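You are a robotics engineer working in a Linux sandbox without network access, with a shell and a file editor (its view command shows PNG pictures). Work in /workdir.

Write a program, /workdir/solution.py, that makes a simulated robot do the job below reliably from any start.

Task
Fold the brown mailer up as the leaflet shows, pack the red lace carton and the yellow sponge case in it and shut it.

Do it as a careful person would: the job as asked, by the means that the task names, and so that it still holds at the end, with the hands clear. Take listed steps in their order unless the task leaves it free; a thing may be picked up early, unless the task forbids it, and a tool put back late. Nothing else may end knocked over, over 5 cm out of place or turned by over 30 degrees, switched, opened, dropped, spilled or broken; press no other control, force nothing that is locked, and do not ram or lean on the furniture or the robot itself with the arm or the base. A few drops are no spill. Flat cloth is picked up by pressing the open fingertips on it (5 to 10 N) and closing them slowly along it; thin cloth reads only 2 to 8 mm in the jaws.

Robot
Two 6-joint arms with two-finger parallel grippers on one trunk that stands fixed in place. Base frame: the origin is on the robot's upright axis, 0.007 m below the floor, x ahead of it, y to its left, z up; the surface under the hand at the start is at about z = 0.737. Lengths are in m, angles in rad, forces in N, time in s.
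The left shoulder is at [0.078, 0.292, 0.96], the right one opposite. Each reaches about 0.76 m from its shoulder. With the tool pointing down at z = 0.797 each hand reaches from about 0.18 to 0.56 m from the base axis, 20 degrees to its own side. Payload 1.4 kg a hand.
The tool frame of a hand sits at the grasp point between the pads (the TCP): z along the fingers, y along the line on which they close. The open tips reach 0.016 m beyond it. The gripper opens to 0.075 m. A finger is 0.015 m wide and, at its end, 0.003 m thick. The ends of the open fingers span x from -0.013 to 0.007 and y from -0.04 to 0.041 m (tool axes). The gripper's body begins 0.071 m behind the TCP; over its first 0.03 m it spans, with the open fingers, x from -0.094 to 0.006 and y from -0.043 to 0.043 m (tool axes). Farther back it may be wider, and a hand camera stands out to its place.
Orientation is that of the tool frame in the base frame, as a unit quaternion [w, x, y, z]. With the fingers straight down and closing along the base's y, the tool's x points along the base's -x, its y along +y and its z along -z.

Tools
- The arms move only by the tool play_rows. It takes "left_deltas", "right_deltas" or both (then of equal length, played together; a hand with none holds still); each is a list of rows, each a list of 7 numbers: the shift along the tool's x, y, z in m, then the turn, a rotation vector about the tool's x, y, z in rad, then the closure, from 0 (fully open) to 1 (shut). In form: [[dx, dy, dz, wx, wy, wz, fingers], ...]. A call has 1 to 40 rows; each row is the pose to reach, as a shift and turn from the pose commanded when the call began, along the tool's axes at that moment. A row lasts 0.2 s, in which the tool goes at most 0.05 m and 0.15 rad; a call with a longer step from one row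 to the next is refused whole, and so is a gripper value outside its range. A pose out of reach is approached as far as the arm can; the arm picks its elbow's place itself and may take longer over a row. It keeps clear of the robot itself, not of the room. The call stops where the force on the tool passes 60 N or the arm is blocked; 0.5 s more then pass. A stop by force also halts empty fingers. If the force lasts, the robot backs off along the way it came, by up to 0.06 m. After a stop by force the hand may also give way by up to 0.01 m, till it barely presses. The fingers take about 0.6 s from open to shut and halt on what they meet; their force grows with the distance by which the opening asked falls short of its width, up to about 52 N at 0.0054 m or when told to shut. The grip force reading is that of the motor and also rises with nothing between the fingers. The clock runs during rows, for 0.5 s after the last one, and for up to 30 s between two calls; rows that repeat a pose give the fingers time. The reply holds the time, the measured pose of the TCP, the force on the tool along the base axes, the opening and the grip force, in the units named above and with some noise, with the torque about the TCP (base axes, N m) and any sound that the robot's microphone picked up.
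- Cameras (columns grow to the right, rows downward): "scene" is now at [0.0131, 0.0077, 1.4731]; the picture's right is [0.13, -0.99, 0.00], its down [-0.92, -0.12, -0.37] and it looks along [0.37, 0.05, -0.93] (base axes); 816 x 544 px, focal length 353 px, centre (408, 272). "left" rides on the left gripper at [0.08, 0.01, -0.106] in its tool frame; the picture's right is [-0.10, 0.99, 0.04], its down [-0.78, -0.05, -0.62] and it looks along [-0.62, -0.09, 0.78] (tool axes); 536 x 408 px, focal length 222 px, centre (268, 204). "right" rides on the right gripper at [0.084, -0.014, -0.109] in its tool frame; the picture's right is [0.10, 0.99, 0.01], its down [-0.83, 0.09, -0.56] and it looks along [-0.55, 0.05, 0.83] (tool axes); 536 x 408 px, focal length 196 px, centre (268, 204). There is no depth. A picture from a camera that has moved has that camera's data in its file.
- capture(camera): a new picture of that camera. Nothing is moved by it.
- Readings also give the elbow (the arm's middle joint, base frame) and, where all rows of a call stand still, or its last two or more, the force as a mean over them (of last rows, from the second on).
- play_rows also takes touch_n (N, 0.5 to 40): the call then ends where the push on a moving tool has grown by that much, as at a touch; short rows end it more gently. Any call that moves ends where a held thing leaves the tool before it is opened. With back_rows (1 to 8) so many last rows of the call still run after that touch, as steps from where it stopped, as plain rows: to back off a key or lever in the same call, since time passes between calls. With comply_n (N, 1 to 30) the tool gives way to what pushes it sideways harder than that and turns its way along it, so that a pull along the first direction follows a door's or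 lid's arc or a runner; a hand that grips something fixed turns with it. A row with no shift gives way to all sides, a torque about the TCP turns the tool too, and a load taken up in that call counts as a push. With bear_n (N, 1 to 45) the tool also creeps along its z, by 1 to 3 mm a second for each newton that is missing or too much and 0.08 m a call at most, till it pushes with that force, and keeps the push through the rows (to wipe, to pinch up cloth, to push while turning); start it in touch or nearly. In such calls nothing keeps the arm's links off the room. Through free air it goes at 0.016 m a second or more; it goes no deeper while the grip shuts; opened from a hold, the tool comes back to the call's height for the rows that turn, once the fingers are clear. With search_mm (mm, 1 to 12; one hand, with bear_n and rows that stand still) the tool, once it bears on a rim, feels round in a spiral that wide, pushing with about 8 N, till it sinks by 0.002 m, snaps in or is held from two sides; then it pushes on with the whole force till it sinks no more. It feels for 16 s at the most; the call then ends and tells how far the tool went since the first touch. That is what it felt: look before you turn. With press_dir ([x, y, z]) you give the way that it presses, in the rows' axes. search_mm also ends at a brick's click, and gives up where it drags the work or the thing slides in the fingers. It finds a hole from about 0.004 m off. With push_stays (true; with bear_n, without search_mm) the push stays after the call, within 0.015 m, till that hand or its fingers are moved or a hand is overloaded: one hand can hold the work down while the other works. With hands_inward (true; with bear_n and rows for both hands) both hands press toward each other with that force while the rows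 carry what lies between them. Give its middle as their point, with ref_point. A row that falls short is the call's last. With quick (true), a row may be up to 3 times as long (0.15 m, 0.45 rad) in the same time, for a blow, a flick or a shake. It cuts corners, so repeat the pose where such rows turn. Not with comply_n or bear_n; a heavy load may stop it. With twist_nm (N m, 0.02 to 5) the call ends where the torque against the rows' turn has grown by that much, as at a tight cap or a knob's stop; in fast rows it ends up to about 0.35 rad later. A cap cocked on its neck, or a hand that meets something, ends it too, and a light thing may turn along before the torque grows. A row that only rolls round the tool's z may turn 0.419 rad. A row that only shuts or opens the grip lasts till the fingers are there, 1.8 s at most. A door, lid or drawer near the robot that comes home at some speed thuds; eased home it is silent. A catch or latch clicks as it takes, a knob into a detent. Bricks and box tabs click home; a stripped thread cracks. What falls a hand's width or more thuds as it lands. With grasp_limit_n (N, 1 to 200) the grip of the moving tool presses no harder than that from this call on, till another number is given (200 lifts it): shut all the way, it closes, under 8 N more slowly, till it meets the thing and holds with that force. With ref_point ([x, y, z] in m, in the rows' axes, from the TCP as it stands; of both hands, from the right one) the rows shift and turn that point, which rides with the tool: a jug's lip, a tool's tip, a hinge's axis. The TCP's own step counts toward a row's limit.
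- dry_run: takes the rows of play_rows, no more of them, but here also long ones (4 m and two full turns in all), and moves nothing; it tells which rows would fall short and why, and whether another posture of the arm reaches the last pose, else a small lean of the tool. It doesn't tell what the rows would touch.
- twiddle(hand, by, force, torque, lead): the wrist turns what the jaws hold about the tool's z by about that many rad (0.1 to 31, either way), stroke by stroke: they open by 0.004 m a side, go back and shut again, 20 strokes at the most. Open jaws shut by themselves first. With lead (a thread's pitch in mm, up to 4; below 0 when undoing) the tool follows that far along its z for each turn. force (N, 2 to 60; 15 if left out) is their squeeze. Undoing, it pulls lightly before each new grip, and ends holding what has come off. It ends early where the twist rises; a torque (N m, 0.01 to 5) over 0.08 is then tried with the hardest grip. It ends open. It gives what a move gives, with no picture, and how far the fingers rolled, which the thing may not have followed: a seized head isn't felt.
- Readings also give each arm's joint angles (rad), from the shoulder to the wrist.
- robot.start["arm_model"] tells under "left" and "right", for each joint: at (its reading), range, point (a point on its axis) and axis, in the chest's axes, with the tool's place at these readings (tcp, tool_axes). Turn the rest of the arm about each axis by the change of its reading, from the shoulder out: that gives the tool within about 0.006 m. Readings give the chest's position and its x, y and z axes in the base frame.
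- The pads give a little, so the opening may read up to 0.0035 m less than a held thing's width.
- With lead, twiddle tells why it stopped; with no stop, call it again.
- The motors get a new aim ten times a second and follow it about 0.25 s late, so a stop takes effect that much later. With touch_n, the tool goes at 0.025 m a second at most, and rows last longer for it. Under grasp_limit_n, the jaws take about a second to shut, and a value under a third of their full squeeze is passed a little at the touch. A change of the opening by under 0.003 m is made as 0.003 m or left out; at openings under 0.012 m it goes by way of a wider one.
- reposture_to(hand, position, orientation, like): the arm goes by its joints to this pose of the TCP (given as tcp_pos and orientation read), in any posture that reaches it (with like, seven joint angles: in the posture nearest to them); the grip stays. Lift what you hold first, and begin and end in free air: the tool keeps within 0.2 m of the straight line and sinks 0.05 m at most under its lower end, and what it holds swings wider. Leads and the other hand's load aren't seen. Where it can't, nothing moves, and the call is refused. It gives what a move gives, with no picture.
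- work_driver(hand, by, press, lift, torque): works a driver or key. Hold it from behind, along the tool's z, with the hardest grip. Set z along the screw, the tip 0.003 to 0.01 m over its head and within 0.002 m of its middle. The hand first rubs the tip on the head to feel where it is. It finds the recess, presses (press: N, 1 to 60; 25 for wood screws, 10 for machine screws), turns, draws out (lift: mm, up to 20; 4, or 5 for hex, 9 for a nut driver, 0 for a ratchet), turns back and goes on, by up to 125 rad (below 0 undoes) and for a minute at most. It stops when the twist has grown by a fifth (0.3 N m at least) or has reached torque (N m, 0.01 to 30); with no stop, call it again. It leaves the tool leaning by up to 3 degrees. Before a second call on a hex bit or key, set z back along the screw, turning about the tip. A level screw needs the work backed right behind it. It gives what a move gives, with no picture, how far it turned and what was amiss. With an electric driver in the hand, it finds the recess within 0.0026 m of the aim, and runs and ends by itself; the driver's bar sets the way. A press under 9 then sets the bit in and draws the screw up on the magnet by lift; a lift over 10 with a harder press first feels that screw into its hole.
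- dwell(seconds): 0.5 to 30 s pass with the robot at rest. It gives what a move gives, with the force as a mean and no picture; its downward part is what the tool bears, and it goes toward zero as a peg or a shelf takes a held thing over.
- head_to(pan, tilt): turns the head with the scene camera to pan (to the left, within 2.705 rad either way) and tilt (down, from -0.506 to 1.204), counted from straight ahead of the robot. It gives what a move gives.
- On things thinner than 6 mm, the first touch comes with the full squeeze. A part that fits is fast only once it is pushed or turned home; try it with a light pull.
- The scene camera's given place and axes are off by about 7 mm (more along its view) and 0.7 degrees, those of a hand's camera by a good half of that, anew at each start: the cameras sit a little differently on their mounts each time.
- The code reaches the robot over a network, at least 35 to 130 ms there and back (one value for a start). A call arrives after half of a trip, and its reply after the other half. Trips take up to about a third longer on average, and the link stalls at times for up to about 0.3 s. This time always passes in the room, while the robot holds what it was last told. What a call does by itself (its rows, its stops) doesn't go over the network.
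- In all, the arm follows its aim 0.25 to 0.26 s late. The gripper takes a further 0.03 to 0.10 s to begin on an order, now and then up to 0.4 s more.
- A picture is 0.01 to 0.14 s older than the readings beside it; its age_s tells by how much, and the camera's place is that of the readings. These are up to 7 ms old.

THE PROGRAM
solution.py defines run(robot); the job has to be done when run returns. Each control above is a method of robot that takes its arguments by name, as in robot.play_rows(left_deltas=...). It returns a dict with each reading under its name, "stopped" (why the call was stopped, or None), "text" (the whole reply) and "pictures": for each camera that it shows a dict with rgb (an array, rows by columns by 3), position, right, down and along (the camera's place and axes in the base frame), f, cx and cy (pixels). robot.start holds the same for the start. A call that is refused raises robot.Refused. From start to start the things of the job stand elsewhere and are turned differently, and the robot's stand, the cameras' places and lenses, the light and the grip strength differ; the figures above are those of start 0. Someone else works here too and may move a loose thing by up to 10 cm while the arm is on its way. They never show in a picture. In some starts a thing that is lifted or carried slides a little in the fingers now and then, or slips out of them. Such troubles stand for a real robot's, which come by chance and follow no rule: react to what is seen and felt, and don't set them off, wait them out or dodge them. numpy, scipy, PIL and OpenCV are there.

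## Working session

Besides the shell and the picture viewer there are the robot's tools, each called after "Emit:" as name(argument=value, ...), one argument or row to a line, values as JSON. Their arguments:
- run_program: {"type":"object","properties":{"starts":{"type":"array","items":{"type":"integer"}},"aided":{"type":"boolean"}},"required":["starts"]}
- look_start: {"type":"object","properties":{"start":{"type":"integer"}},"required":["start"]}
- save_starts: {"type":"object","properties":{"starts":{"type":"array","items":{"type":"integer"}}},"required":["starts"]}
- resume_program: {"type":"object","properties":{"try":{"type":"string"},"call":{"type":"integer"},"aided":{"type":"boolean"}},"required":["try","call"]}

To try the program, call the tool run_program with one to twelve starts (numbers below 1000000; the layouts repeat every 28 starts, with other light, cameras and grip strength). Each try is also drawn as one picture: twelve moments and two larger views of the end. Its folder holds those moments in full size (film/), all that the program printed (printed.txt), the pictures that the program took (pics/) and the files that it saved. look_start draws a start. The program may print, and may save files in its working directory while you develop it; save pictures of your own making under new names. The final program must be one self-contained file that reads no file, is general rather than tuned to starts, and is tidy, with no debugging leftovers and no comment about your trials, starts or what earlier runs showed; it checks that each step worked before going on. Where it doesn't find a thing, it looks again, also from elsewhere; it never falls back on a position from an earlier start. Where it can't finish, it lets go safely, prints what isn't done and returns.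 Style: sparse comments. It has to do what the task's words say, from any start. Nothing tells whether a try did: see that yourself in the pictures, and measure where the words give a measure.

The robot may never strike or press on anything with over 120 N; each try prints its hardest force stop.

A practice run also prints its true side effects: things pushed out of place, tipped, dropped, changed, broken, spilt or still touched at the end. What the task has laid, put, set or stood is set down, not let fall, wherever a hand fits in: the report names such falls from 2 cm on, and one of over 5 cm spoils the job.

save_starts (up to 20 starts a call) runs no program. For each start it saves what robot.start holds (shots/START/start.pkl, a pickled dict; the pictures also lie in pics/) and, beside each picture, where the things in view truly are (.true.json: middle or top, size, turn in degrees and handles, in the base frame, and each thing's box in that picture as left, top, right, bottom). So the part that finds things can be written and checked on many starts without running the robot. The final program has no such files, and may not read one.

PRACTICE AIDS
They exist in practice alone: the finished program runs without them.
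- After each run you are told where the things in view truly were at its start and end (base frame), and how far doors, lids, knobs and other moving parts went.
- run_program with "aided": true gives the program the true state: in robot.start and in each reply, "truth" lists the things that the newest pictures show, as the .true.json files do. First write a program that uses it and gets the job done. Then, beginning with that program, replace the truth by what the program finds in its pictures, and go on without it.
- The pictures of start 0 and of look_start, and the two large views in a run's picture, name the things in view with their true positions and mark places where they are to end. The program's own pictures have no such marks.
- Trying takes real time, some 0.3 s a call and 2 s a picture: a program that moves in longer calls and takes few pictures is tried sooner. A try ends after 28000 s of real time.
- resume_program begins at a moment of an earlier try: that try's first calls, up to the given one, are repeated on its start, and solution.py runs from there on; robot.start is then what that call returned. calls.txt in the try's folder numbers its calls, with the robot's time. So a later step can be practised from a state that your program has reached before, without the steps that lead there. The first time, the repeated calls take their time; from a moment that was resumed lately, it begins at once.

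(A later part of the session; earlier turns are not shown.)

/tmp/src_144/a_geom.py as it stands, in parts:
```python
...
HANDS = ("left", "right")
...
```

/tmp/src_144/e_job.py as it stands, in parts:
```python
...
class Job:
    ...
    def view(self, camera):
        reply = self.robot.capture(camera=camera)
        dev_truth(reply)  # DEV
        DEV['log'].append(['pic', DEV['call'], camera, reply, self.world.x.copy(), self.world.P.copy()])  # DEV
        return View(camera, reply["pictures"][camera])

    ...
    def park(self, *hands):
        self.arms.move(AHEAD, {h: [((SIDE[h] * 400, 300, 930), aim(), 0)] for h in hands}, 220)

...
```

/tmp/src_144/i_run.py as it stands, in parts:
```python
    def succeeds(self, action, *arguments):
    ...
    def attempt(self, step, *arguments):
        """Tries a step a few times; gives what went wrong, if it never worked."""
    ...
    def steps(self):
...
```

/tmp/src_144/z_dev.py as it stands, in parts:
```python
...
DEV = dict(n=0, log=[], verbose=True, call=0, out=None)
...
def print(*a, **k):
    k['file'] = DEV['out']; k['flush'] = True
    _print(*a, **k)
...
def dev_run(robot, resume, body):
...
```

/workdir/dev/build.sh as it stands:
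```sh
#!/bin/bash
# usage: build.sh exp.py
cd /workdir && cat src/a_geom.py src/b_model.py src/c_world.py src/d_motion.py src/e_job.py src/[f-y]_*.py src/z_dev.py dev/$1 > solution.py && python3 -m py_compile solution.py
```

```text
truly, at the end (base frame, m): brown mailer right wall top middle [0.408, -0.113, 0.797], turned to 88.7 degrees (shut 90.0, open 0.0); brown mailer left wall top middle [0.403, 0.098, 0.797], turned to 90.8 degrees (shut 90.0, open 0.0); brown mailer right outer wall middle [0.408, -0.116, 0.765], turned to 89.6 degrees (shut 90.0, open 0.0); brown mailer right inner wall middle [0.408, -0.109, 0.766], turned to 90.6 degrees (shut 90.0, open 0.0); brown mailer left outer wall middle [0.403, 0.101, 0.765], turned to 89.6 degrees (shut 90.0, open 0.0); brown mailer right lid wing middle [0.407, -0.105, 0.771], turned to 89.1 degrees (shut 90.0, open 0.0); brown mailer left inner wall middle [0.403, 0.094, 0.766], turned to 88.5 degrees (shut 90.0, open 0.0); brown mailer left lid wing middle [0.403, 0.09, 0.771], turned to 89.1 degrees (shut 90.0, open 0.0); brown mailer front wall middle [0.339, -0.009, 0.765], turned to 89.2 degrees (shut 90.0, open 0.0); brown mailer lid middle [0.406, -0.007, 0.794], turned to 90.8 degrees (shut 90.0, open 0.0); lace stud middle [0.688, 0.32, 0.749], turned -93.0 degrees; red t-shirt middle [0.704, -0.391, 0.764], its own corners (two of the hem, then the upper outer ends) [[0.624, -0.391, 0.734], [0.697, -0.386, 0.734], [0.747, -0.492, 0.733], [0.654, -0.311, 0.733]], the middle of its top edge [0.786, -0.418, 0.737], 20% lying open; lace stud middle [0.686, 0.278, 0.749], turned -93.0 degrees
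truly, parts that move: brown mailer left front ear turns from 90 (shut) to 0 (open) degrees: -0 at the start, -42.7 to 149.2 on the way, 89.6 at the end; brown mailer left outer wall turns from 90 (shut) to 0 (open) degrees: 0 at the start, 0 to 90.4 on the way, 89.6 at the end; brown mailer left wall top turns from 90 (shut) to 0 (open) degrees: 0 at the start, 0 to 99 on the way, 90.8 at the end; brown mailer left inner wall turns from 90 (shut) to 0 (open) degrees: 0 at the start, 0 to 110.8 on the way, 88.5 at the end; brown mailer front wall turns from 90 (shut) to 0 (open) degrees: 0 at the start, 0 to 150.4 on the way, 89.2 at the end; brown mailer left back ear turns from 90 (shut) to 0 (open) degrees: 0 at the start, 0 to 148.2 on the way, 89.6 at the end; brown mailer right outer wall turns from 90 (shut) to 0 (open) degrees: 0 at the start, -0.3 to 90.4 on the way, 89.6 at the end; brown mailer right front ear turns from 90 (shut) to 0 (open) degrees: -0 at the start, -42.7 to 147.6 on the way, 89.6 at the end

start 310: the program ran to its end; ended at 693 s after 306 calls; force stops 0; side effects: none; picture: runs/144_start310/film.png
truly, at the start (base frame, m): brown mailer middle [0.402, -0.077, 0.732], turned -97.0 degrees; red lace carton middle [0.331, 0.293, 0.74], turned 80.0 degrees; brown mailer inside top [0.406, -0.078, 0.734], turned -97.0 degrees; yellow sponge case middle [0.4, -0.414, 0.74], turned -112.0 degrees; brown mailer left front ear middle [0.323, 0.068, 0.732], turned to -0.0 degrees (shut 90.0, open 0.0); brown mailer left wall top middle [0.424, 0.096, 0.732], turned to 0.0 degrees (shut 90.0, open 0.0); brown mailer left outer wall middle [0.42, 0.061, 0.732], turned to 0.0 degrees (shut 90.0, open 0.0); brown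 mailer left inner wall middle [0.428, 0.13, 0.732], turned to 0.0 degrees (shut 90.0, open 0.0); brown mailer front wall middle [0.305, -0.065, 0.732], turned to 0.0 degrees (shut 90.0, open 0.0); brown mailer left back ear middle [0.515, 0.044, 0.732], turned to 0.0 degrees (shut 90.0, open 0.0); brown mailer right front ear middle [0.289, -0.199, 0.732], turned to -0.0 degrees (shut 90.0, open 0.0); brown mailer right outer wall middle [0.384, -0.216, 0.732], turned to 0.0 degrees (shut 90.0, open 0.0); brown mailer right wall top middle [0.38, -0.251, 0.732], turned to 0.0 degrees (shut 90.0, open 0.0); brown mailer right inner wall middle [0.376, -0.285, 0.732], turned to 0.0 degrees (shut 90.0, open 0.0); brown mailer back wall middle [0.499, -0.09, 0.732], turned to -0.0 degrees (shut 90.0, open 0.0); brown mailer right back ear middle [0.481, -0.223, 0.732], turned to 0.0 degrees (shut 90.0, open 0.0)
truly, at the end (base frame, m): red lace carton middle [0.426, 0.007, 0.743], turned -1.0 degrees; brown mailer right wall top middle [0.415, -0.139, 0.795], turned to 90.6 degrees (shut 90.0, open 0.0); brown mailer right outer wall middle [0.415, -0.142, 0.764], turned to 89.6 degrees (shut 90.0, open 0.0); brown mailer right inner wall middle [0.415, -0.135, 0.764], turned to 88.7 degrees (shut 90.0, open 0.0); brown mailer right lid wing middle [0.415, -0.131, 0.769], turned to 89.3 degrees (shut 90.0, open 0.0); brown mailer left wall top middle [0.417, 0.072, 0.795], turned to 90.3 degrees (shut 90.0, open 0.0); brown mailer left outer wall middle [0.418, 0.075, 0.764], turned to 89.6 degrees (shut 90.0, open 0.0); brown mailer left inner wall middle [0.417, 0.068, 0.764], turned to 89.1 degrees (shut 90.0, open 0.0); lace stud middle [0.654, 0.399, 0.747],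 turned -90.0 degrees; lace stud middle [0.654, 0.357, 0.747], turned -90.0 degrees; lace stud middle [0.653, 0.315, 0.747], turned -90.0 degrees; brown mailer lid middle [0.417, -0.034, 0.793], turned to 90.8 degrees (shut 90.0, open 0.0); brown mailer front wall middle [0.35, -0.033, 0.763], turned to 89.2 degrees (shut 90.0, open 0.0); lace stud middle [0.653, 0.273, 0.747], turned -90.0 degrees; orange elastic lace middle [0.685, 0.399, 0.747]; orange elastic lace middle [0.685, 0.357, 0.747]
truly, parts that move: brown mailer left front ear turns from 90 (shut) to 0 (open) degrees: -0 at the start, -49.8 to 149.7 on the way, 89.6 at the end; brown mailer left wall top turns from 90 (shut) to 0 (open) degrees: 0 at the start, 0 to 91.7 on the way, 90.3 at the end; brown mailer left outer wall turns from 90 (shut) to 0 (open) degrees: 0 at the start, -0.2 to 90.4 on the way, 89.6 at the end; brown mailer left inner wall turns from 90 (shut) to 0 (open) degrees: 0 at the start, 0 to 111.4 on the way, 89.1 at the end; brown mailer front wall turns from 90 (shut) to 0 (open) degrees: 0 at the start, 0 to 152.3 on the way, 89.2 at the end; brown mailer left back ear turns from 90 (shut) to 0 (open) degrees: 0 at the start, 0 to 149.7 on the way, 89.6 at the end; brown mailer right front ear turns from 90 (shut) to 0 (open) degrees: -0 at the start, -49.8 to 146.7 on the way, 89.6 at the end; brown mailer right outer wall turns from 90 (shut) to 0 (open) degrees: 0 at the start, 0 to 90.4 on the way, 89.6 at the end

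start 311: the program ran to its end; ended at 1446 s after 925 calls; force stops 0; side effects: lace carton broken; picture: runs/144_start311/film.png
truly, at the start (base frame, m): brown mailer middle [0.34, -0.049, 0.731], turned -82.0 degrees; red lace carton middle [0.35, 0.299, 0.739], turned -67.0 degrees; brown mailer inside top [0.344, -0.049, 0.733], turned -82.0 degrees; yellow sponge case middle [0.362, -0.417, 0.739], turned -63.0 degrees; brown mailer right outer wall middle [0.36, -0.188, 0.731], turned to 0.0 degrees (shut 90.0, open 0.0); brown mailer right wall top middle [0.365, -0.222, 0.731], turned to 0.0 degrees (shut 90.0, open 0.0); brown mailer right inner wall middle [0.37, -0.256, 0.731], turned to 0.0 degrees (shut 90.0, open 0.0); brown mailer right front ear middle [0.264, -0.197, 0.731], turned to -0.0 degrees (shut 90.0, open 0.0); brown mailer right back ear middle [0.455, -0.168, 0.731], turned to 0.0 degrees (shut 90.0, open 0.0); brown mailer left front ear middle [0.224, 0.07, 0.731], turned to -0.0 degrees (shut 90.0, open 0.0); brown mailer left outer wall middle [0.319, 0.089, 0.731], turned to 0.0 degrees (shut 90.0, open 0.0); brown mailer left wall top middle [0.314, 0.124, 0.731], turned to 0.0 degrees (shut 90.0, open 0.0); brown mailer front wall middle [0.243, -0.064, 0.731], turned to 0.0 degrees (shut 90.0, open 0.0); brown mailer left inner wall middle [0.309, 0.158, 0.731], turned to 0.0 degrees (shut 90.0, open 0.0); brown mailer back wall middle [0.437, -0.035, 0.731], turned to -0.0 degrees (shut 90.0, open 0.0); brown mailer left back ear middle [0.416, 0.098, 0.731], turned to 0.0 degrees (shut 90.0, open 0.0)
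truly, at the end (base frame, m): brown mailer middle [0.387, -0.031, 0.731], turned -88.0 degrees; red lace carton middle [0.391, 0.376, 0.739], turned -65.0 degrees; brown mailer inside top [0.391, -0.031, 0.733], turned -88.0 degrees; yellow sponge case middle [0.362, -0.417, 0.739], turned -63.0 degrees; brown mailer right lid wing middle [0.461, -0.149, 0.861], turned to 0.5 degrees (shut 90.0, open 0.0); brown mailer right wall top middle [0.391, -0.136, 0.794], turned to 90.8 degrees (shut 90.0, open 0.0); brown mailer right outer wall middle [0.392, -0.14, 0.763], turned to 89.6 degrees (shut 90.0, open 0.0); brown mailer right inner wall middle [0.391, -0.132, 0.763], turned to 88.5 degrees (shut 90.0, open 0.0); brown mailer left lid wing middle [0.452, 0.092, 0.861], turned to 0.0 degrees (shut 90.0, open 0.0); brown mailer left wall top middle [0.383, 0.074, 0.795], turned to 88.2 degrees (shut 90.0, open 0.0); brown mailer left outer wall middle [0.383, 0.077, 0.763], turned to 89.6 degrees (shut 90.0, open 0.0); brown mailer left inner wall middle [0.383, 0.07, 0.764], turned to 91.1 degrees (shut 90.0, open 0.0); brown mailer left back ear middle [0.42, 0.075, 0.762], turned to 89.6 degrees (shut 90.0, open 0.0); brown mailer tuck flap middle [0.458, -0.028, 0.952], turned to -0.0 degrees (shut 90.0, open 0.0); brown mailer front wall middle [0.32, -0.034, 0.763], turned to 88.8 degrees (shut 90.0, open 0.0); brown mailer lid middle [0.456, -0.028, 0.859], turned to 0.1 degrees (shut 90.0, open 0.0)
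truly, parts that move: brown mailer right outer wall turns from 90 (shut) to 0 (open) degrees: 0 at the start, 0 to 90.4 on the way, 89.6 at the end; brown mailer right wall top turns from 90 (shut) to 0 (open) degrees: 0 at the start, 0 to 99.2 on the way, 90.8 at the end; brown mailer right inner wall turns from 90 (shut) to 0 (open) degrees: 0 at the start, 0 to 102.1 on the way, 88.5 at the end; brown mailer right front ear turns from 90 (shut) to 0 (open) degrees: -0 at the start, -34.4 to 148 on the way, 89.6 at the end; brown mailer right back ear turns from 90 (shut) to 0 (open) degrees: 0 at the start, 0 to 148.8 on the way, 89.6 at the end; brown mailer left front ear turns from 90 (shut) to 0 (open) degrees: -0 at the start, -34.4 to 147.5 on the way, 89.6 at the end; brown mailer left outer wall turns from 90 (shut) to 0 (open) degrees: 0 at the start, -0.2 to 90.3 on the way, 89.6 at the end; brown mailer left wall top turns from 90 (shut) to 0 (open) degrees: 0 at the start, 0 to 94.2 on the way, 88.2 at the end
Could not pack the carton: the carton could not be put in.
Not done: pack the carton; pack the case; fold the left wing; fold the right wing; bend the tuck; shut the lid

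start 312: the program ran to its end; ended at 717 s after 382 calls; force stops 0; side effects: shine sponge was dropped, not set down; yellow sponge case was let fall 7 cm into its place; picture: runs/144_start312/film.png
truly, at the start (base frame, m): brown mailer middle [0.458, -0.063, 0.737], turned -123.0 degrees; red lace carton middle [0.506, 0.242, 0.744], turned 134.0 degrees; brown mailer inside top [0.461, -0.065, 0.738], turned -123.0 degrees; yellow sponge case middle [0.483, -0.385, 0.744], turned 100.0 degrees; brown mailer right inner wall middle [0.344, -0.239, 0.737], turned to 0.0 degrees (shut 90.0, open 0.0); brown mailer right wall top middle [0.362, -0.21, 0.737], turned to 0.0 degrees (shut 90.0, open 0.0); brown mailer left front ear middle [0.45, 0.103, 0.737], turned to -0.0 degrees (shut 90.0, open 0.0); brown mailer right outer wall middle [0.381, -0.18, 0.737], turned to 0.0 degrees (shut 90.0, open 0.0)
truly, at the end (base frame, m): brown mailer middle [0.437, -0.092, 0.737], turned -99.0 degrees; red lace carton middle [0.452, -0.055, 0.747], turned 172.0 degrees; brown mailer inside top [0.441, -0.093, 0.738], turned -99.0 degrees; yellow sponge case middle [0.357, -0.266, 0.744], turned -14.0 degrees; brown mailer right lid wing middle [0.487, -0.222, 0.867], turned to -0.0 degrees (shut 90.0, open 0.0); brown mailer right wall top middle [0.421, -0.196, 0.8], turned to 90.4 degrees (shut 90.0, open 0.0); brown mailer right outer wall middle [0.42, -0.2, 0.769], turned to 89.6 degrees (shut 90.0, open 0.0); brown mailer right inner wall middle [0.421, -0.193, 0.769], turned to 89.0 degrees (shut 90.0, open 0.0); brown mailer tuck flap middle [0.508, -0.103, 0.958], turned to -0.0 degrees (shut 90.0, open 0.0); brown mailer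 lid middle [0.505, -0.103, 0.865], turned to -1.1 degrees (shut 90.0, open 0.0); brown mailer front wall middle [0.371, -0.082, 0.768], turned to 89.2 degrees (shut 90.0, open 0.0); brown mailer back wall middle [0.503, -0.103, 0.769], turned to 89.3 degrees (shut 90.0, open 0.0); brown mailer left wall top middle [0.453, 0.012, 0.8], turned to 91.2 degrees (shut 90.0, open 0.0)
truly, parts that move: brown mailer right inner wall turns from 90 (shut) to 0 (open) degrees: 0 at the start, -0.1 to 110.6 on the way, 89 at the end; brown mailer right wall top turns from 90 (shut) to 0 (open) degrees: 0 at the start, -0.1 to 99.4 on the way, 90.4 at the end; brown mailer left front ear turns from 90 (shut) to 0 (open) degrees: -0 at the start, -70.4 to 147.6 on the way, 89.6 at the end; brown mailer right outer wall turns from 90 (shut) to 0 (open) degrees: 0 at the start, 0 to 90.4 on the way, 89.6 at the end; brown mailer right back ear turns from 90 (shut) to 0 (open) degrees: 0 at the start, 0 to 144.6 on the way, 89.6 at the end; brown mailer right front ear turns from 90 (shut) to 0 (open) degrees: -0 at the start, -70.4 to 148.4 on the way, 89.6 at the end; brown mailer right lid wing turns from 90 (shut) to 0 (open) degrees: 0 at the start, 0 to 0 on the way, -0 at the end; brown mailer back wall turns from 90 (shut) to 0 (open) degrees: -0 at the start, -1 to 89.3 on the way, 89.3 at the end
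Could not pack the case: the case is nowhere in view.
Not done: pack the case; fold the left wing; fold the right wing; bend the tuck; shut the lid

start 313: the program ran to its end; ended at 639 s after 286 calls; force stops 0; side effects: none; picture: runs/144_start313/film.png
truly, at the start (base frame, m): brown mailer middle [0.338, -0.094, 0.727], turned -143.0 degrees; red lace carton middle [0.392, 0.267, 0.734], turned 66.0 degrees; brown mailer inside top [0.34, -0.097, 0.728], turned -143.0 degrees; yellow sponge case middle [0.331, -0.421, 0.734], turned 40.0 degrees; brown mailer front wall middle [0.279, -0.016, 0.727], turned to 0.0 degrees (shut 90.0, open 0.0); brown mailer left front ear middle [0.387, 0.065, 0.727], turned to -0.0 degrees (shut 90.0, open 0.0); brown mailer right back ear middle [0.288, -0.252, 0.727], turned to 0.0 degrees (shut 90.0, open 0.0); brown mailer back wall middle [0.397, -0.172, 0.727], turned to -0.0 degrees (shut 90.0, open 0.0); brown mailer right outer wall middle [0.226, -0.178, 0.727], turned to 0.0 degrees (shut 90.0, open 0.0); brown mailer right lid wing middle [0.36, -0.323, 0.727], turned to 0.0 degrees (shut 90.0, open 0.0); brown mailer right front ear middle [0.172, -0.098, 0.727], turned to -0.0 degrees (shut 90.0, open 0.0); brown mailer lid middle [0.455, -0.249, 0.727], turned to 0.0 degrees (shut 90.0, open 0.0); brown mailer right wall top middle [0.198, -0.199, 0.727], turned to 0.0 degrees (shut 90.0, open 0.0); brown mailer left outer wall middle [0.449, -0.009, 0.727], turned to 0.0 degrees (shut 90.0, open 0.0); brown mailer right inner wall middle [0.171, -0.22, 0.727], turned to 0.0 degrees (shut 90.0, open 0.0); brown mailer left wall top middle [0.477, 0.012, 0.727], turned to 0.0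 degrees (shut 90.0, open 0.0)
truly, at the end (base frame, m): red lace carton middle [0.409, -0.015, 0.737], turned -1.0 degrees; brown mailer right wall top middle [0.394, -0.16, 0.79], turned to 90.8 degrees (shut 90.0, open 0.0); brown mailer right outer wall middle [0.394, -0.163, 0.759], turned to 89.6 degrees (shut 90.0, open 0.0); brown mailer right lid wing middle [0.394, -0.152, 0.764], turned to 89.1 degrees (shut 90.0, open 0.0); brown mailer right inner wall middle [0.394, -0.156, 0.759], turned to 88.5 degrees (shut 90.0, open 0.0); brown mailer lid middle [0.399, -0.054, 0.788], turned to 90.9 degrees (shut 90.0, open 0.0); brown mailer left wall top middle [0.403, 0.051, 0.79], turned to 93.9 degrees (shut 90.0, open 0.0); brown mailer front wall middle [0.332, -0.051, 0.758], turned to 89.2 degrees (shut 90.0, open 0.0); red t-shirt middle [0.629, -0.494, 0.757], its own corners (two of the hem, then the upper outer ends) [[0.55, -0.491, 0.727], [0.623, -0.489, 0.727], [0.669, -0.596, 0.727], [0.582, -0.412, 0.727]], the middle of its top edge [0.711, -0.524, 0.73], 20% lying open; brown mailer left outer wall middle [0.403, 0.054, 0.759], turned to 89.6 degrees (shut 90.0, open 0.0); brown mailer left inner wall middle [0.403, 0.047, 0.759], turned to 85.4 degrees (shut 90.0, open 0.0); lace stud middle [0.646, 0.343, 0.742], turned -95.0 degrees; lace stud middle [0.642, 0.301, 0.742], turned -95.0 degrees; lace stud middle [0.638, 0.259, 0.742], turned -95.0 degrees; brown mailer back wall middle [0.464, -0.057, 0.759], turned to 91.1 degrees (shut 90.0, open 0.0); lace stud middle [0.634, 0.217, 0.742], turned -95.0 degrees
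truly, parts that move: brown mailer front wall turns from 90 (shut) to 0 (open) degrees: 0 at the start, 0 to 145.8 on the way, 89.2 at the end; brown mailer left front ear turns from 90 (shut) to 0 (open) degrees: -0 at the start, -26.3 to 148.7 on the way, 89.6 at the end; brown mailer right back ear turns from 90 (shut) to 0 (open) degrees: 0 at the start, 0 to 151.8 on the way, 89.6 at the end; brown mailer back wall turns from 90 (shut) to 0 (open) degrees: -0 at the start, -0.3 to 91.2 on the way, 91.1 at the end; brown mailer right outer wall turns from 90 (shut) to 0 (open) degrees: 0 at the start, 0 to 90.3 on the way, 89.6 at the end; brown mailer right lid wing turns from 90 (shut) to 0 (open) degrees: 0 at the start, 0 to 152.4 on the way, 89.1 at the end; brown mailer right front ear turns from 90 (shut) to 0 (open) degrees: -0 at the start, -26.3 to 146.9 on the way, 89.6 at the end; brown mailer lid turns from 90 (shut) to 0 (open) degrees: 0 at the start, -16.1 to 91 on the way, 90.9 at the end

start 314: the program ran to its end; ended at 657 s after 307 calls; force stops 0; side effects: none; picture: runs/144_start314/film.png
truly, at the start (base frame, m): brown mailer middle [0.342, 0.086, 0.727], turned -87.0 degrees; red lace carton middle [0.283, 0.425, 0.735], turned -29.0 degrees; brown mailer inside top [0.346, 0.087, 0.729], turned -87.0 degrees; yellow sponge case middle [0.356, -0.25, 0.735], turned -2.0 degrees; brown mailer right front ear middle [0.253, -0.054, 0.727], turned to -0.0 degrees (shut 90.0, open 0.0); brown mailer right outer wall middle [0.35, -0.053, 0.727], turned to 0.0 degrees (shut 90.0, open 0.0); brown mailer front wall middle [0.244, 0.08, 0.727], turned to 0.0 degrees (shut 90.0, open 0.0); brown mailer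 right wall top middle [0.352, -0.088, 0.727], turned to 0.0 degrees (shut 90.0, open 0.0); brown mailer right inner wall middle [0.354, -0.122, 0.727], turned to 0.0 degrees (shut 90.0, open 0.0); brown mailer right back ear middle [0.447, -0.042, 0.727], turned to 0.0 degrees (shut 90.0, open 0.0); brown mailer left wall top middle [0.331, 0.261, 0.727], turned to 0.0 degrees (shut 90.0, open 0.0); brown mailer left outer wall middle [0.334, 0.226, 0.727], turned to 0.0 degrees (shut 90.0, open 0.0); brown mailer back wall middle [0.44, 0.092, 0.727], turned to -0.0 degrees (shut 90.0, open 0.0); brown mailer left inner wall middle [0.329, 0.295, 0.727], turned to 0.0 degrees (shut 90.0, open 0.0); brown mailer left front ear middle [0.237, 0.215, 0.727], turned to -0.0 degrees (shut 90.0, open 0.0); brown mailer left back ear middle [0.43, 0.227, 0.727], turned to 0.0 degrees (shut 90.0, open 0.0)
truly, at the end (base frame, m): brown mailer left wall top middle [0.423, 0.165, 0.79], turned to 90.3 degrees (shut 90.0, open 0.0); brown mailer left outer wall middle [0.423, 0.168, 0.759], turned to 89.6 degrees (shut 90.0, open 0.0); brown mailer left lid wing middle [0.422, 0.157, 0.764], turned to 89.5 degrees (shut 90.0, open 0.0); brown mailer left inner wall middle [0.423, 0.161, 0.759], turned to 89.1 degrees (shut 90.0, open 0.0); lace stud middle [0.595, 0.483, 0.742], turned -86.0 degrees; brown mailer front wall middle [0.346, 0.066, 0.758], turned to 89.2 degrees (shut 90.0, open 0.0); brown mailer lid middle [0.413, 0.06, 0.788], turned to 90.9 degrees (shut 90.0, open 0.0); lace holder middle [0.626, 0.486, 0.733], turned -86.0 degrees; brown mailer right wall top middle [0.403, -0.045, 0.79], turned to 88.1 degrees (shut 90.0, open 0.0); brown mailer right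 outer wall middle [0.403, -0.048, 0.759], turned to 89.6 degrees (shut 90.0, open 0.0); brown mailer right inner wall middle [0.404, -0.041, 0.759], turned to 91.3 degrees (shut 90.0, open 0.0); brown mailer right lid wing middle [0.404, -0.037, 0.764], turned to 89.1 degrees (shut 90.0, open 0.0); brown mailer back wall middle [0.479, 0.054, 0.759], turned to 91.2 degrees (shut 90.0, open 0.0)
truly, parts that move: brown mailer right front ear turns from 90 (shut) to 0 (open) degrees: -0 at the start, -32.7 to 147.9 on the way, 89.6 at the end; brown mailer right outer wall turns from 90 (shut) to 0 (open) degrees: 0 at the start, -0.2 to 90.4 on the way, 89.6 at the end; brown mailer front wall turns from 90 (shut) to 0 (open) degrees: 0 at the start, 0 to 148 on the way, 89.2 at the end; brown mailer right wall top turns from 90 (shut) to 0 (open) degrees: 0 at the start, 0 to 98.5 on the way, 88.1 at the end; brown mailer right inner wall turns from 90 (shut) to 0 (open) degrees: 0 at the start, 0 to 110.1 on the way, 91.3 at the end; brown mailer right back ear turns from 90 (shut) to 0 (open) degrees: 0 at the start, 0 to 147.3 on the way, 89.6 at the end; brown mailer left wall top turns from 90 (shut) to 0 (open) degrees: 0 at the start, 0 to 99.2 on the way, 90.3 at the end; brown mailer left outer wall turns from 90 (shut) to 0 (open) degrees: 0 at the start, 0 to 90.4 on the way, 89.6 at the end

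start 315: the program ran to its end; ended at 689 s after 301 calls; force stops 0; side effects: none; picture: runs/144_start315/film.png
truly, at the start (base frame, m): brown mailer middle [0.429, -0.084, 0.738], turned -71.0 degrees; red lace carton middle [0.473, 0.277, 0.745], turned 106.0 degrees; brown mailer inside top [0.432, -0.083, 0.739], turned -71.0 degrees; yellow sponge case middle [0.464, -0.451, 0.745], turned 84.0 degrees; brown mailer left front ear middle [0.294, 0.013, 0.738], turned to -0.0 degrees (shut 90.0, open 0.0); brown mailer left wall top middle [0.373, 0.081, 0.738], turned to 0.0 degrees (shut 90.0, open 0.0); brown mailer left inner wall middle [0.362, 0.114, 0.738], turned to 0.0 degrees (shut 90.0, open 0.0); brown mailer left outer wall middle [0.384, 0.048, 0.738], turned to 0.0 degrees (shut 90.0, open 0.0); brown mailer front wall middle [0.336, -0.116, 0.738], turned to 0.0 degrees (shut 90.0, open 0.0); brown mailer left back ear middle [0.477, 0.074, 0.738], turned to 0.0 degrees (shut 90.0, open 0.0); brown mailer back wall middle [0.522, -0.053, 0.738], turned to -0.0 degrees (shut 90.0, open 0.0); brown mailer right front ear middle [0.38, -0.243, 0.738], turned to -0.0 degrees (shut 90.0, open 0.0); brown mailer left lid wing middle [0.576, 0.092, 0.738], turned to 0.0 degrees (shut 90.0, open 0.0); brown mailer right outer wall middle [0.473, -0.217, 0.738], turned to 0.0 degrees (shut 90.0, open 0.0); brown mailer right inner wall middle [0.495, -0.283, 0.738], turned to 0.0 degrees (shut 90.0, open 0.0); brown mailer lid middle [0.613, -0.023, 0.738], turned to 0.0 degrees (shut 90.0, open 0.0)
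truly, at the end (base frame, m): red lace carton middle [0.438, -0.021, 0.748], turned -179.0 degrees; brown mailer right wall top middle [0.431, -0.165, 0.801], turned to 90.5 degrees (shut 90.0, open 0.0); brown mailer right outer wall middle [0.431, -0.168, 0.769], turned to 89.6 degrees (shut 90.0, open 0.0); brown mailer right lid wing middle [0.431, -0.157, 0.775], turned to 89.1 degrees (shut 90.0, open 0.0); brown mailer right inner wall middle [0.431, -0.161, 0.77], turned to 88.8 degrees (shut 90.0, open 0.0); brown mailer front wall middle [0.362, -0.061, 0.769], turned to 89.2 degrees (shut 90.0, open 0.0); brown mailer tuck flap middle [0.365, -0.061, 0.768], turned to 88.8 degrees (shut 90.0, open 0.0); brown mailer lid middle [0.43, -0.06, 0.798], turned to 90.9 degrees (shut 90.0, open 0.0); brown mailer left wall top middle [0.427, 0.045, 0.801], turned to 89.8 degrees (shut 90.0, open 0.0); brown mailer left outer wall middle [0.427, 0.049, 0.769], turned to 89.6 degrees (shut 90.0, open 0.0); brown mailer left inner wall middle [0.427, 0.042, 0.77], turned to 89.5 degrees (shut 90.0, open 0.0); brown mailer left lid wing middle [0.427, 0.038, 0.775], turned to 89.1 degrees (shut 90.0, open 0.0); brown mailer back wall middle [0.495, -0.058, 0.769], turned to 91.2 degrees (shut 90.0, open 0.0)
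truly, parts that move: brown mailer left front ear turns from 90 (shut) to 0 (open) degrees: -0 at the start, -27.9 to 148 on the way, 89.6 at the end; brown mailer left wall top turns from 90 (shut) to 0 (open) degrees: 0 at the start, 0 to 99.1 on the way, 89.8 at the end; brown mailer left inner wall turns from 90 (shut) to 0 (open) degrees: 0 at the start, 0 to 110.6 on the way, 89.5 at the end; brown mailer left outer wall turns from 90 (shut) to 0 (open) degrees: 0 at the start, -0.1 to 90.4 on the way, 89.6 at the end; brown mailer front wall turns from 90 (shut) to 0 (open) degrees: 0 at the start, 0 to 147 on the way, 89.2 at the end; brown mailer left back ear turns from 90 (shut) to 0 (open) degrees: 0 at the start, 0 to 151.3 on the way, 89.6 at the end; brown mailer back wall turns from 90 (shut) to 0 (open) degrees: -0 at the start, -0.6 to 91.2 on the way, 91.2 at the end; brown mailer right front ear turns from 90 (shut) to 0 (open) degrees: -0 at the start, -27.9 to 149.8 on the way, 89.6 at the end
```

View /workdir/runs/144_start311/film.png

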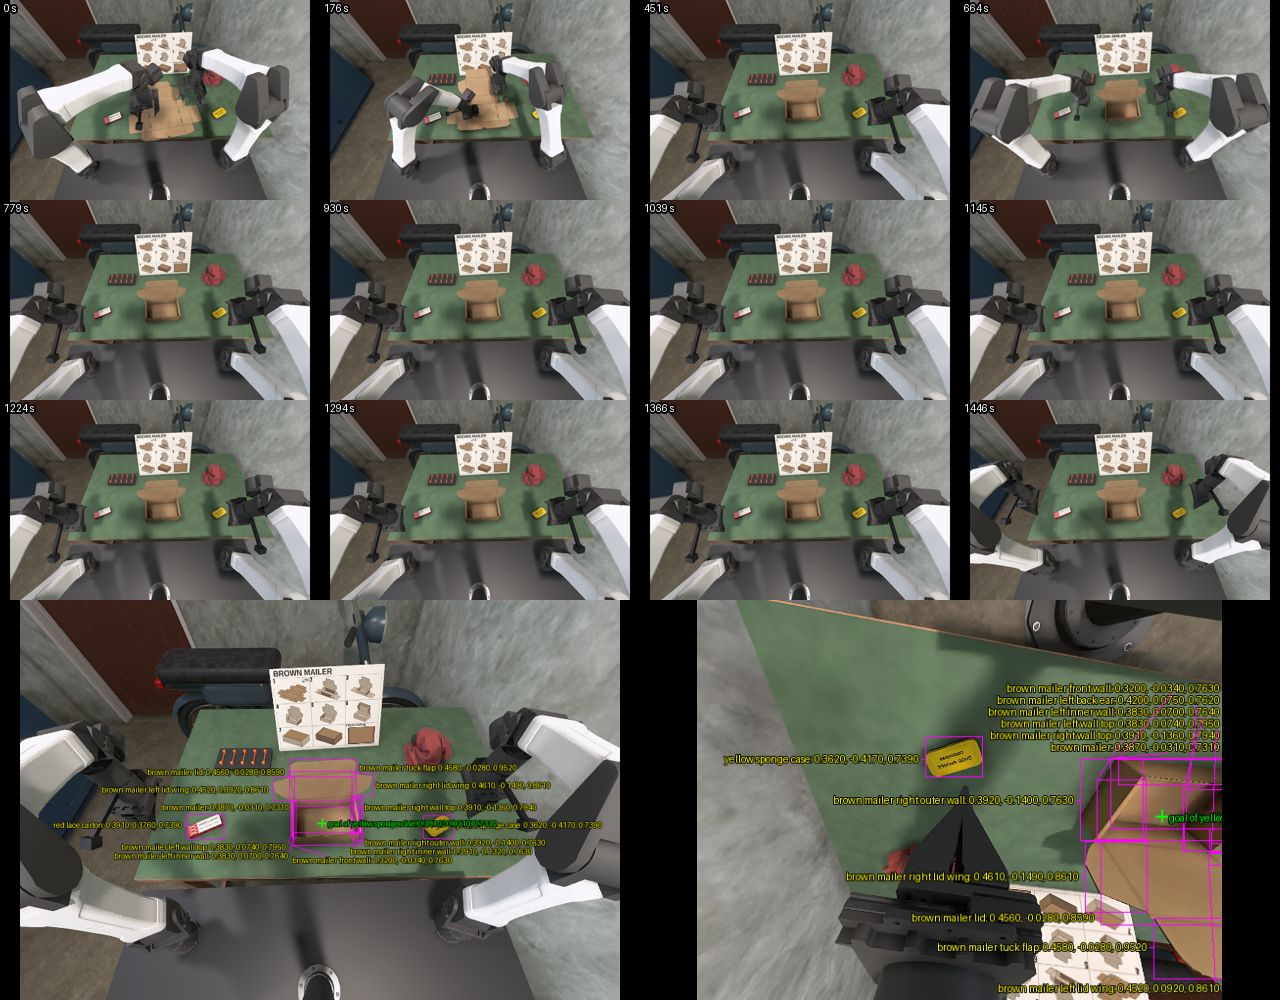

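View /workdir/runs/144_start312/film.png

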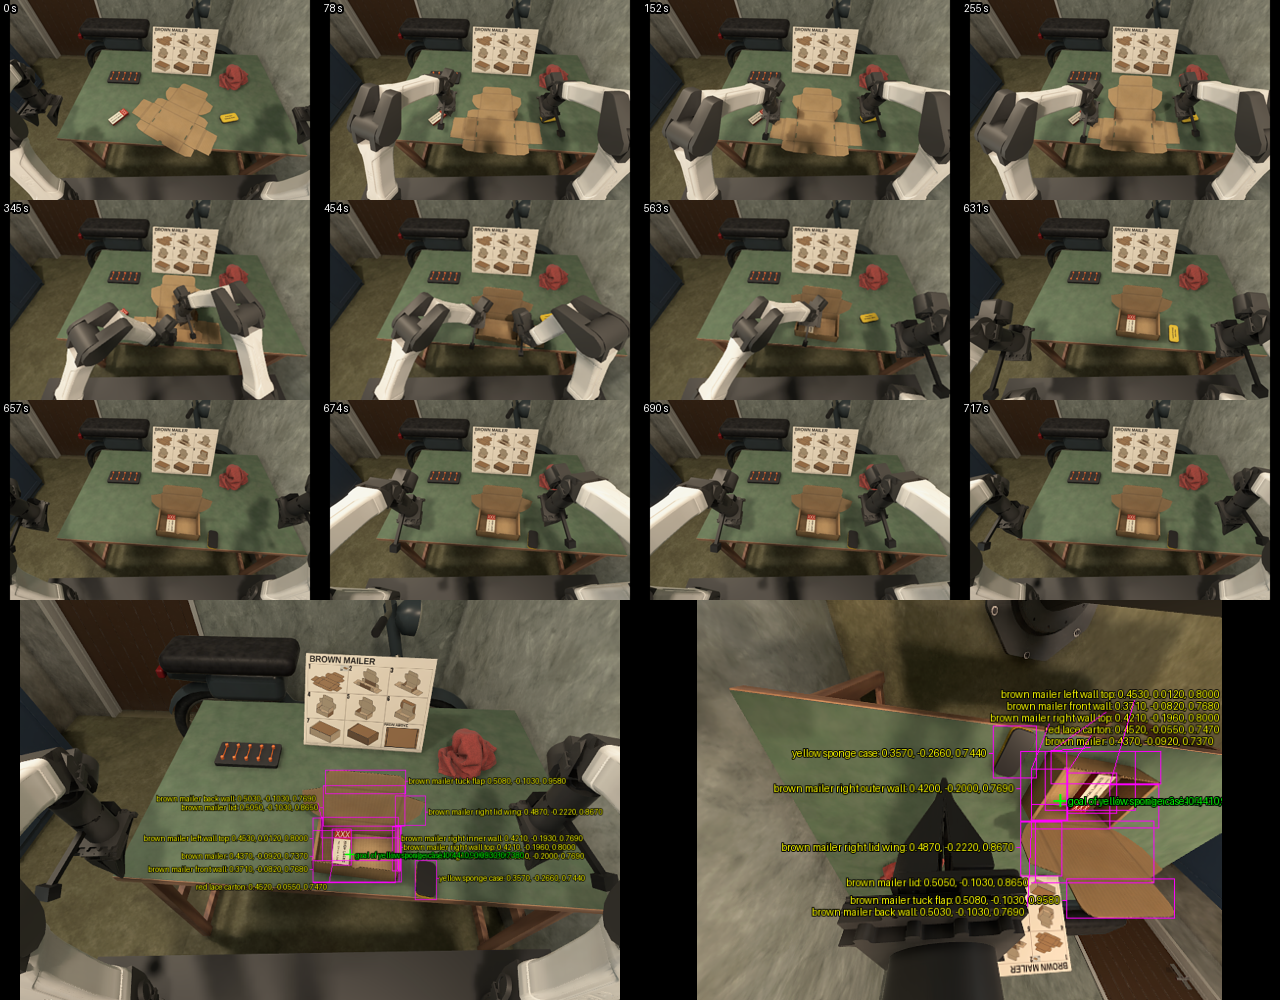

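```bash
cd /workdir && sed -n '/def over_table/,$p' src/c_world.py; ls runs/144_start312/pics | grep png | tail -45 | tr '\n' ' '; echo; ls runs/144_start311/pics | grep png | sed -n '36,56p' | tr '\n' ' '
```

```text
    def over_table(self, view):
        """Which pixels look toward the table's top."""
        if self.top is None:
            return True
        C, (plan, top) = self.camera(view)[0], self.top
        u, v = np.meshgrid(*map(np.arange, view.size))
        rays = np.c_[(np.c_[u.ravel(), v.ravel()] - view.centre) / view.f, np.ones(u.size)] @ C[:3, :3].T
        points = C[:3, 3] + rays * (plan.frame[2, 3] - C[2, 3]) / np.minimum(rays[:, 2:], -1e-3)
        return ((sample(top, plan.cells(points)) > 0) & (rays[:, 2] < 0)).reshape(u.shape)

    def see_table(self, view):
        """Plans of the table's top: what shows of it, what the mailer covers, and all of it."""
        plan = self.plan(view, 560)
        cover = cv2.dilate(np.uint8(plan.cover(self.polygons())), np.ones((7, 7)))
        bare = cv2.morphologyEx(np.uint8(plan.lay(self.surfaces(view)[1]) > 0.3), cv2.MORPH_OPEN, np.ones((5, 5)))
        parts = cv2.connectedComponents(bare | np.uint8(cover & (plan.points[..., 0] > self.box[0, 3])))[1]
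        hull = cv2.convexHull(cv2.findNonZero(bare * (parts == parts[len(parts) // 2, len(parts) // 2 + 5])))
        self.top = plan, cv2.fillPoly(0 * bare, [hull], 1)
        return bare, cover, *self.top

    def plan(self, view, half, cell=4, height=0):
        x, y, z, _ = self.x[self.PLACE]
        return Plan(view, self.camera(view)[0], pose((x, y, z + height)), half, cell)

    def polygons(self, change=0, folds=()):
        poses = planar(*self.x[self.PLACE] + change) @ panel_poses(dict(self.folds, **dict(folds)))
        return [apply(T, PANELS[name][3]) for name, T in zip(NAMES, poses)]

    def search(self, view, reach, turn, folds=()):
        """The change of place with which the mailer best covers the card in view, and how well."""
        wide, near = self.plan(view, 440 + reach), self.plan(view, 440)
        card, table = (wide.lay(mask) for mask in self.surfaces(view))
        best = (-np.inf, None)
        for angle in range(-turn, turn + 1, 3):
            cover = near.cover(self.polygons([0, 0, 0, angle], folds))
            rim = cv2.dilate(cover, np.ones((15, 15))) - cover
            scores = cv2.matchTemplate(card - table, cover, cv2.TM_CCORR) - cv2.matchTemplate(card, rim, cv2.TM_CCORR)
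            _, score, _, corner = cv2.minMaxLoc(scores / cover.sum())
            if score > best[0]:
                best = score, np.array([*(wide.cell * np.array(corner) - reach), 0, angle])
        return best

    def likeliest(self, view, guesses):
        """Which set of folds best covers the card in view; earlier ones win where it is close."""
        C, (card, table) = self.camera(view)[0], self.surfaces(view)
        scores = []
        for folds in guesses:
            cover = filled(card.shape, [view.project(C, corners) for corners in self.polygons(0, folds)]) > 0
            scores.append(int(card[cover].sum()) - int(table[cover].sum()) - 3 * len(scores) - 15 * bool(scores))
        self.dev = scores  # DEV
        return guesses[np.argmax(scores)]

    def learn_hues(self, view, change):
        plan = self.plan(view, 600)
        cover = plan.cover(self.polygons(change))
        card, table = (plan.lay(mask) > 0.9 for mask in self.surfaces(view))
        card, table = card & (cover > 0), table & (cv2.dilate(cover, np.ones((15, 15))) > cover)
        warmth, blueness = plan.lay(view.warmth), plan.lay(view.blueness)
        self.hues[view.camera] = np.median(warmth[card]), np.median(warmth[table]), np.median(blueness[card])

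    def free_place(self, view, wanted):
        """The place nearest to the wanted one to which the mailer can slide on free table."""
        place, poses = self.x[self.PLACE], panel_poses(self.folds)
        bare, cover, plan, top = self.see_table(view)
        free = np.uint8((bare >= top) | (cover > 0)
                        | (cv2.erode(top, np.ones((9, 9))) == 0) & (plan.points[..., 0] < place[0]))
        room, support = (plan.cell * cv2.distanceTransform(m, cv2.DIST_L2, 3).clip(0, 99) for m in (free, top))
        room = np.where(plan.points[..., 0] > place[0] + 200, np.minimum(room, support), room)
        edge = (np.einsum("nij,nj->ni", poses[EDGE_PANEL, :3, :3], EDGE_POINT) + poses[EDGE_PANEL, :3, 3])[::3]
        edge[:, 2] = 0
        feet = np.array([(-90, -66, 0), (90, -66, 0)])

        def cost(goal):
            swept = np.vstack([apply(planar(*place + share * (goal - place)), edge) for share in (0.25, 0.5, 0.75, 1)])
            clearance = sample(room, plan.cells(swept)).min()
            ledge = sample(support, plan.cells(apply(planar(*goal), feet))).min()
            return (np.sum(((goal - wanted) / [20, 45, np.inf, 6]) ** 2)
                    + (max(25 - clearance, 0) / 3) ** 2 + (max(32 - ledge, 0) / 4) ** 2)

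        self.dev = plan, room, support  # DEV
        return min((np.array([x, y, place[2], wanted[3] + turn]) for x in wanted[0] + np.arange(-64, 41, 8)
                    for y in wanted[1] + np.arange(-105, 106, 15) for turn in (-10, -5, 0, 5, 10)), key=cost)

    def find_item(self, view, item, frame, reach):
        """The item's frame, if it lies flat on the given frame's plane within reach of its origin."""
        card, table, blueness = self.hues[view.camera]
        share = (view.warmth - table) / (card - table)
        mask = colour = view.blueness < blueness - 0.45 if item == "case" else (share > 1.8) & (view.red > 30)
        if item == "carton":
            bright = (view.red > 1.45 * np.median(np.append(view.red[share < 0.2], 60))) & (share > 0.3)
            mask = colour | (bright | (view.red > 240)) & (view.blueness > blueness + 0.1)
        plan = Plan(view, self.camera(view)[0], frame @ pose((0, 0, 12)), reach + 70, 2)
        blobs, colour = np.uint8((plan.lay(mask) > 0.5) & (plan.points[..., 0] > 150)), plan.lay(colour)
        blobs = cv2.morphologyEx(blobs, cv2.MORPH_CLOSE, np.ones((5, 5)))
        blobs = cv2.morphologyEx(blobs, cv2.MORPH_OPEN, np.ones((5, 5)))
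        self.dev = []  # DEV
        best = (1, None)
        for blob in cv2.findContours(blobs, cv2.RETR_EXTERNAL, cv2.CHAIN_APPROX_SIMPLE)[0]:
            centre, size, turn = cv2.minAreaRect(blob)
            coloured = colour[filled(colour.shape, [blob[:, 0]]) > 0].mean()
            misfit = np.linalg.norm((np.sort(size) * plan.cell - ITEMS[item][:2] - 3) / [35, 28])
            misfit += (coloured < 0.03) + 0.5 * (item == "carton" and coloured > 0.55)
            if misfit < 1: self.dev.append((round(misfit, 2), round(float(coloured), 2), apply(frame, (*(plan.cell * np.array(centre) - plan.half), 0))[:2]))  # DEV
            if misfit < best[0] and cv2.contourArea(blob) > 0.65 * np.prod(size):
                self.item_width = min(size) * plan.cell
                best = misfit, frame @ planar(*(plan.cell * np.array(centre) - plan.half), 0,
                                              turn + 90 * (size[0] > size[1]))
        return best[1]
303_right.png 309_scene.png 310_scene.png 313_right.png 321_right.png 332_scene.png 333_scene.png 336_right.png 345_right.png 350_scene.png 351_left.png 352_right.png 354_scene.png 355_left.png 356_right.png 358_scene.png 359_left.png 360_right.png 367_scene.png 368_left.png 369_right.png 371_scene.png 372_left.png 373_right.png 375_scene.png 376_left.png 377_right.png 384_scene.png 385_left.png 386_right.png 388_scene.png 389_left.png 390_right.png 392_scene.png 393_left.png 394_right.png 401_scene.png 402_left.png 403_right.png 405_scene.png 406_left.png 407_right.png 409_scene.png 410_left.png 411_right.png 
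148_scene.png 174_scene.png 208_scene.png 209_scene.png 212_left.png 236_scene.png 237_scene.png 240_left.png 263_scene.png 264_scene.png 267_left.png 290_scene.png 291_scene.png 294_left.png 317_scene.png 318_scene.png 321_left.png 344_scene.png 345_scene.png 348_left.png 371_scene.png 
```

```bash
cd /workdir && sed -n '206,266p' runs/144_start311/calls.txt | awk '{printf "%s:%s%s ",$1,$2,($4=="capture"?"C":"")}'; echo; echo; sed -n '195,350p' runs/144_start312/calls.txt | awk '{printf "%s:%s%s ",$1,$2,($4=="capture"?"C":"")}'; echo; ls runs/144_start312/pics | grep png | sed -n '36,60p' | tr '\n' ' '; python3 - <<'E'
import cv2,numpy as np
fs=['311/pics/212_left','311/pics/240_left','311/pics/267_left','312/pics/303_right','312/pics/313_right','312/pics/321_right','312/pics/336_right','312/pics/345_right','312/pics/352_right']
ims=[cv2.resize(cv2.imread('/workdir/runs/144_start%s.png'%f),(428,326)) for f in fs]
for im,f in zip(ims,fs): cv2.putText(im,f,(5,15),0,.5,(0,255,255),1)
cv2.imwrite('/tmp/m.png',np.vstack([np.hstack(ims[i:i+3]) for i in (0,3,6)]))
E
```

```text
206:452.8 207:455.9 208:455.9C 209:457.2 210:459.4 211:460.6 212:461.8 213:463.0 214:464.2 215:465.4 216:466.6 217:467.8 218:469.0 219:470.2 220:471.4 221:472.6 222:473.8 223:475.0 224:476.0 225:477.2 226:478.4 227:480.0 228:484.6 229:486.4 230:486.5C 231:486.7C 232:489.0 233:492.0 234:492.1C 235:493.3 236:495.5 237:496.7 238:497.7 239:498.9 240:499.9 241:500.9 242:502.1 243:503.3 244:504.5 245:505.7 246:506.9 247:508.1 248:509.3 249:510.5 250:511.7 251:512.9 252:514.1 253:515.7 254:520.3 255:522.3 256:522.4C 257:522.5C 258:525.0 259:528.0 260:528.1C 261:529.3 262:531.5 263:532.7 264:533.7 265:534.9 266:536.1 

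195:465.6 196:467.4 197:468.8 198:470.1 199:471.5 200:473.3 201:476.4 202:478.4 203:481.6 204:481.6C 205:486.3 206:490.3 207:492.3 208:493.0 209:496.0 210:497.2 211:500.0 212:504.8 213:507.2 214:508.2 215:509.5 216:510.9 217:511.9 218:513.4 219:515.6 220:517.2 221:518.8 222:520.3 223:521.9 224:523.7 225:527.2 226:528.8 227:531.8 228:533.8 229:533.8C 230:533.9C 231:536.8 232:539.2 233:539.4C 234:540.5 235:542.7 236:543.9 237:549.6 238:550.6 239:551.7 240:552.7 241:553.5 242:555.5 243:556.7 244:558.2 245:559.2 246:560.2 247:560.9 248:561.7 249:563.1 250:564.6 251:568.8 252:571.0 253:571.1C 254:571.2C 255:572.4 256:572.5C 257:572.6C 258:575.2 259:579.0 260:579.1C 261:580.3 262:582.5 263:583.6 264:584.8 265:585.5 266:589.0 267:590.4 268:590.4C 269:591.6 270:593.0 271:594.6 272:599.1 273:601.3 274:601.4C 275:601.5C 276:603.8 277:605.5 278:605.6C 279:606.8 280:608.9 281:610.1 282:611.3 283:612.0 284:613.6 285:614.6 286:614.6C 287:615.8 288:617.4 289:618.4 290:619.3 291:620.3 292:621.0 293:622.4 294:624.0 295:628.8 296:631.0 297:631.0C 298:631.1C 299:633.3 300:634.9 301:634.9C 302:636.1 303:638.3 304:639.4 305:640.4 306:641.2 307:642.3 308:644.5 309:645.6 310:645.7C 311:647.1 312:648.0 313:652.6 314:654.8 315:654.9C 316:655.0C 317:655.0C 318:656.6 319:656.7C 320:656.8C 321:656.9C 322:658.7 323:658.8C 324:658.9C 325:658.9C 326:659.7 327:661.3 328:662.9 329:665.5 330:668.2 331:670.4 332:670.5C 333:670.6C 334:670.7C 335:672.3 336:672.3C 337:672.4C 338:672.5C 339:674.4 340:674.5C 341:674.6C 342:674.7C 343:675.5 344:677.0 345:678.6 346:681.2 347:684.0 348:686.1 349:686.2C 350:686.3C 
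165_scene.png 166_scene.png 173_scene.png 187_scene.png 197_scene.png 199_left.png 202_right.png 204_scene.png 205_scene.png 209_scene.png 237_scene.png 263_scene.png 264_scene.png 267_left.png 288_scene.png 289_scene.png 291_scene.png 292_scene.png 295_right.png 303_right.png 309_scene.png 310_scene.png 313_right.png 321_right.png 332_scene.png 
```

View /tmp/m.png

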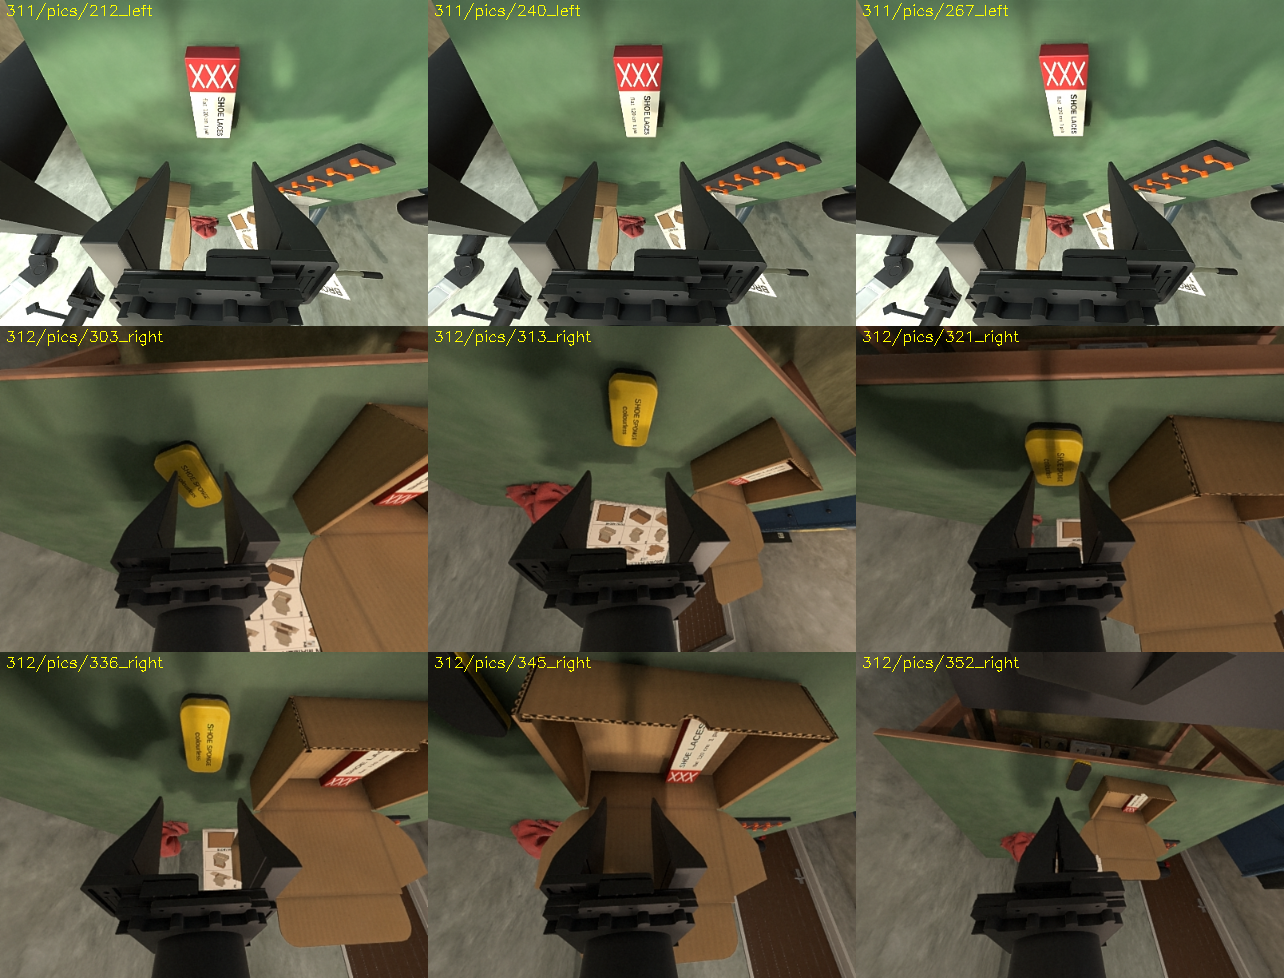

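```bash
cd /workdir && cat dev/x.py; cat > dev/x_p.py <<'E'
def body(j,first=0,last=11):
    for k,(name,f,*a) in list(enumerate(j.steps()))[first:last+1]:
        print('==',k,name,'after call',DEV['call']); DEV['step']=k
        if (j.attempt(f,*a) if k<10 else not j.succeeds(f,*a)): print('GAVE UP'); return
    j.park(*HANDS); j.view('scene'); print('DONE')
def run(robot): dev_run(robot, None, body)
E
dev/build.sh x_p.py
```

```text
def body(j,first=0,last=99):
    for k,(name,f,*a) in list(enumerate(j.steps()))[first:last+1]:
        print('==',k,name,'after call',DEV['call']); DEV['step']=k
        if j.attempt(f,*a): print('GAVE UP'); return
    j.park(*HANDS); j.view('scene'); print('DONE')
def run(robot): dev_run(robot, None, body)
```

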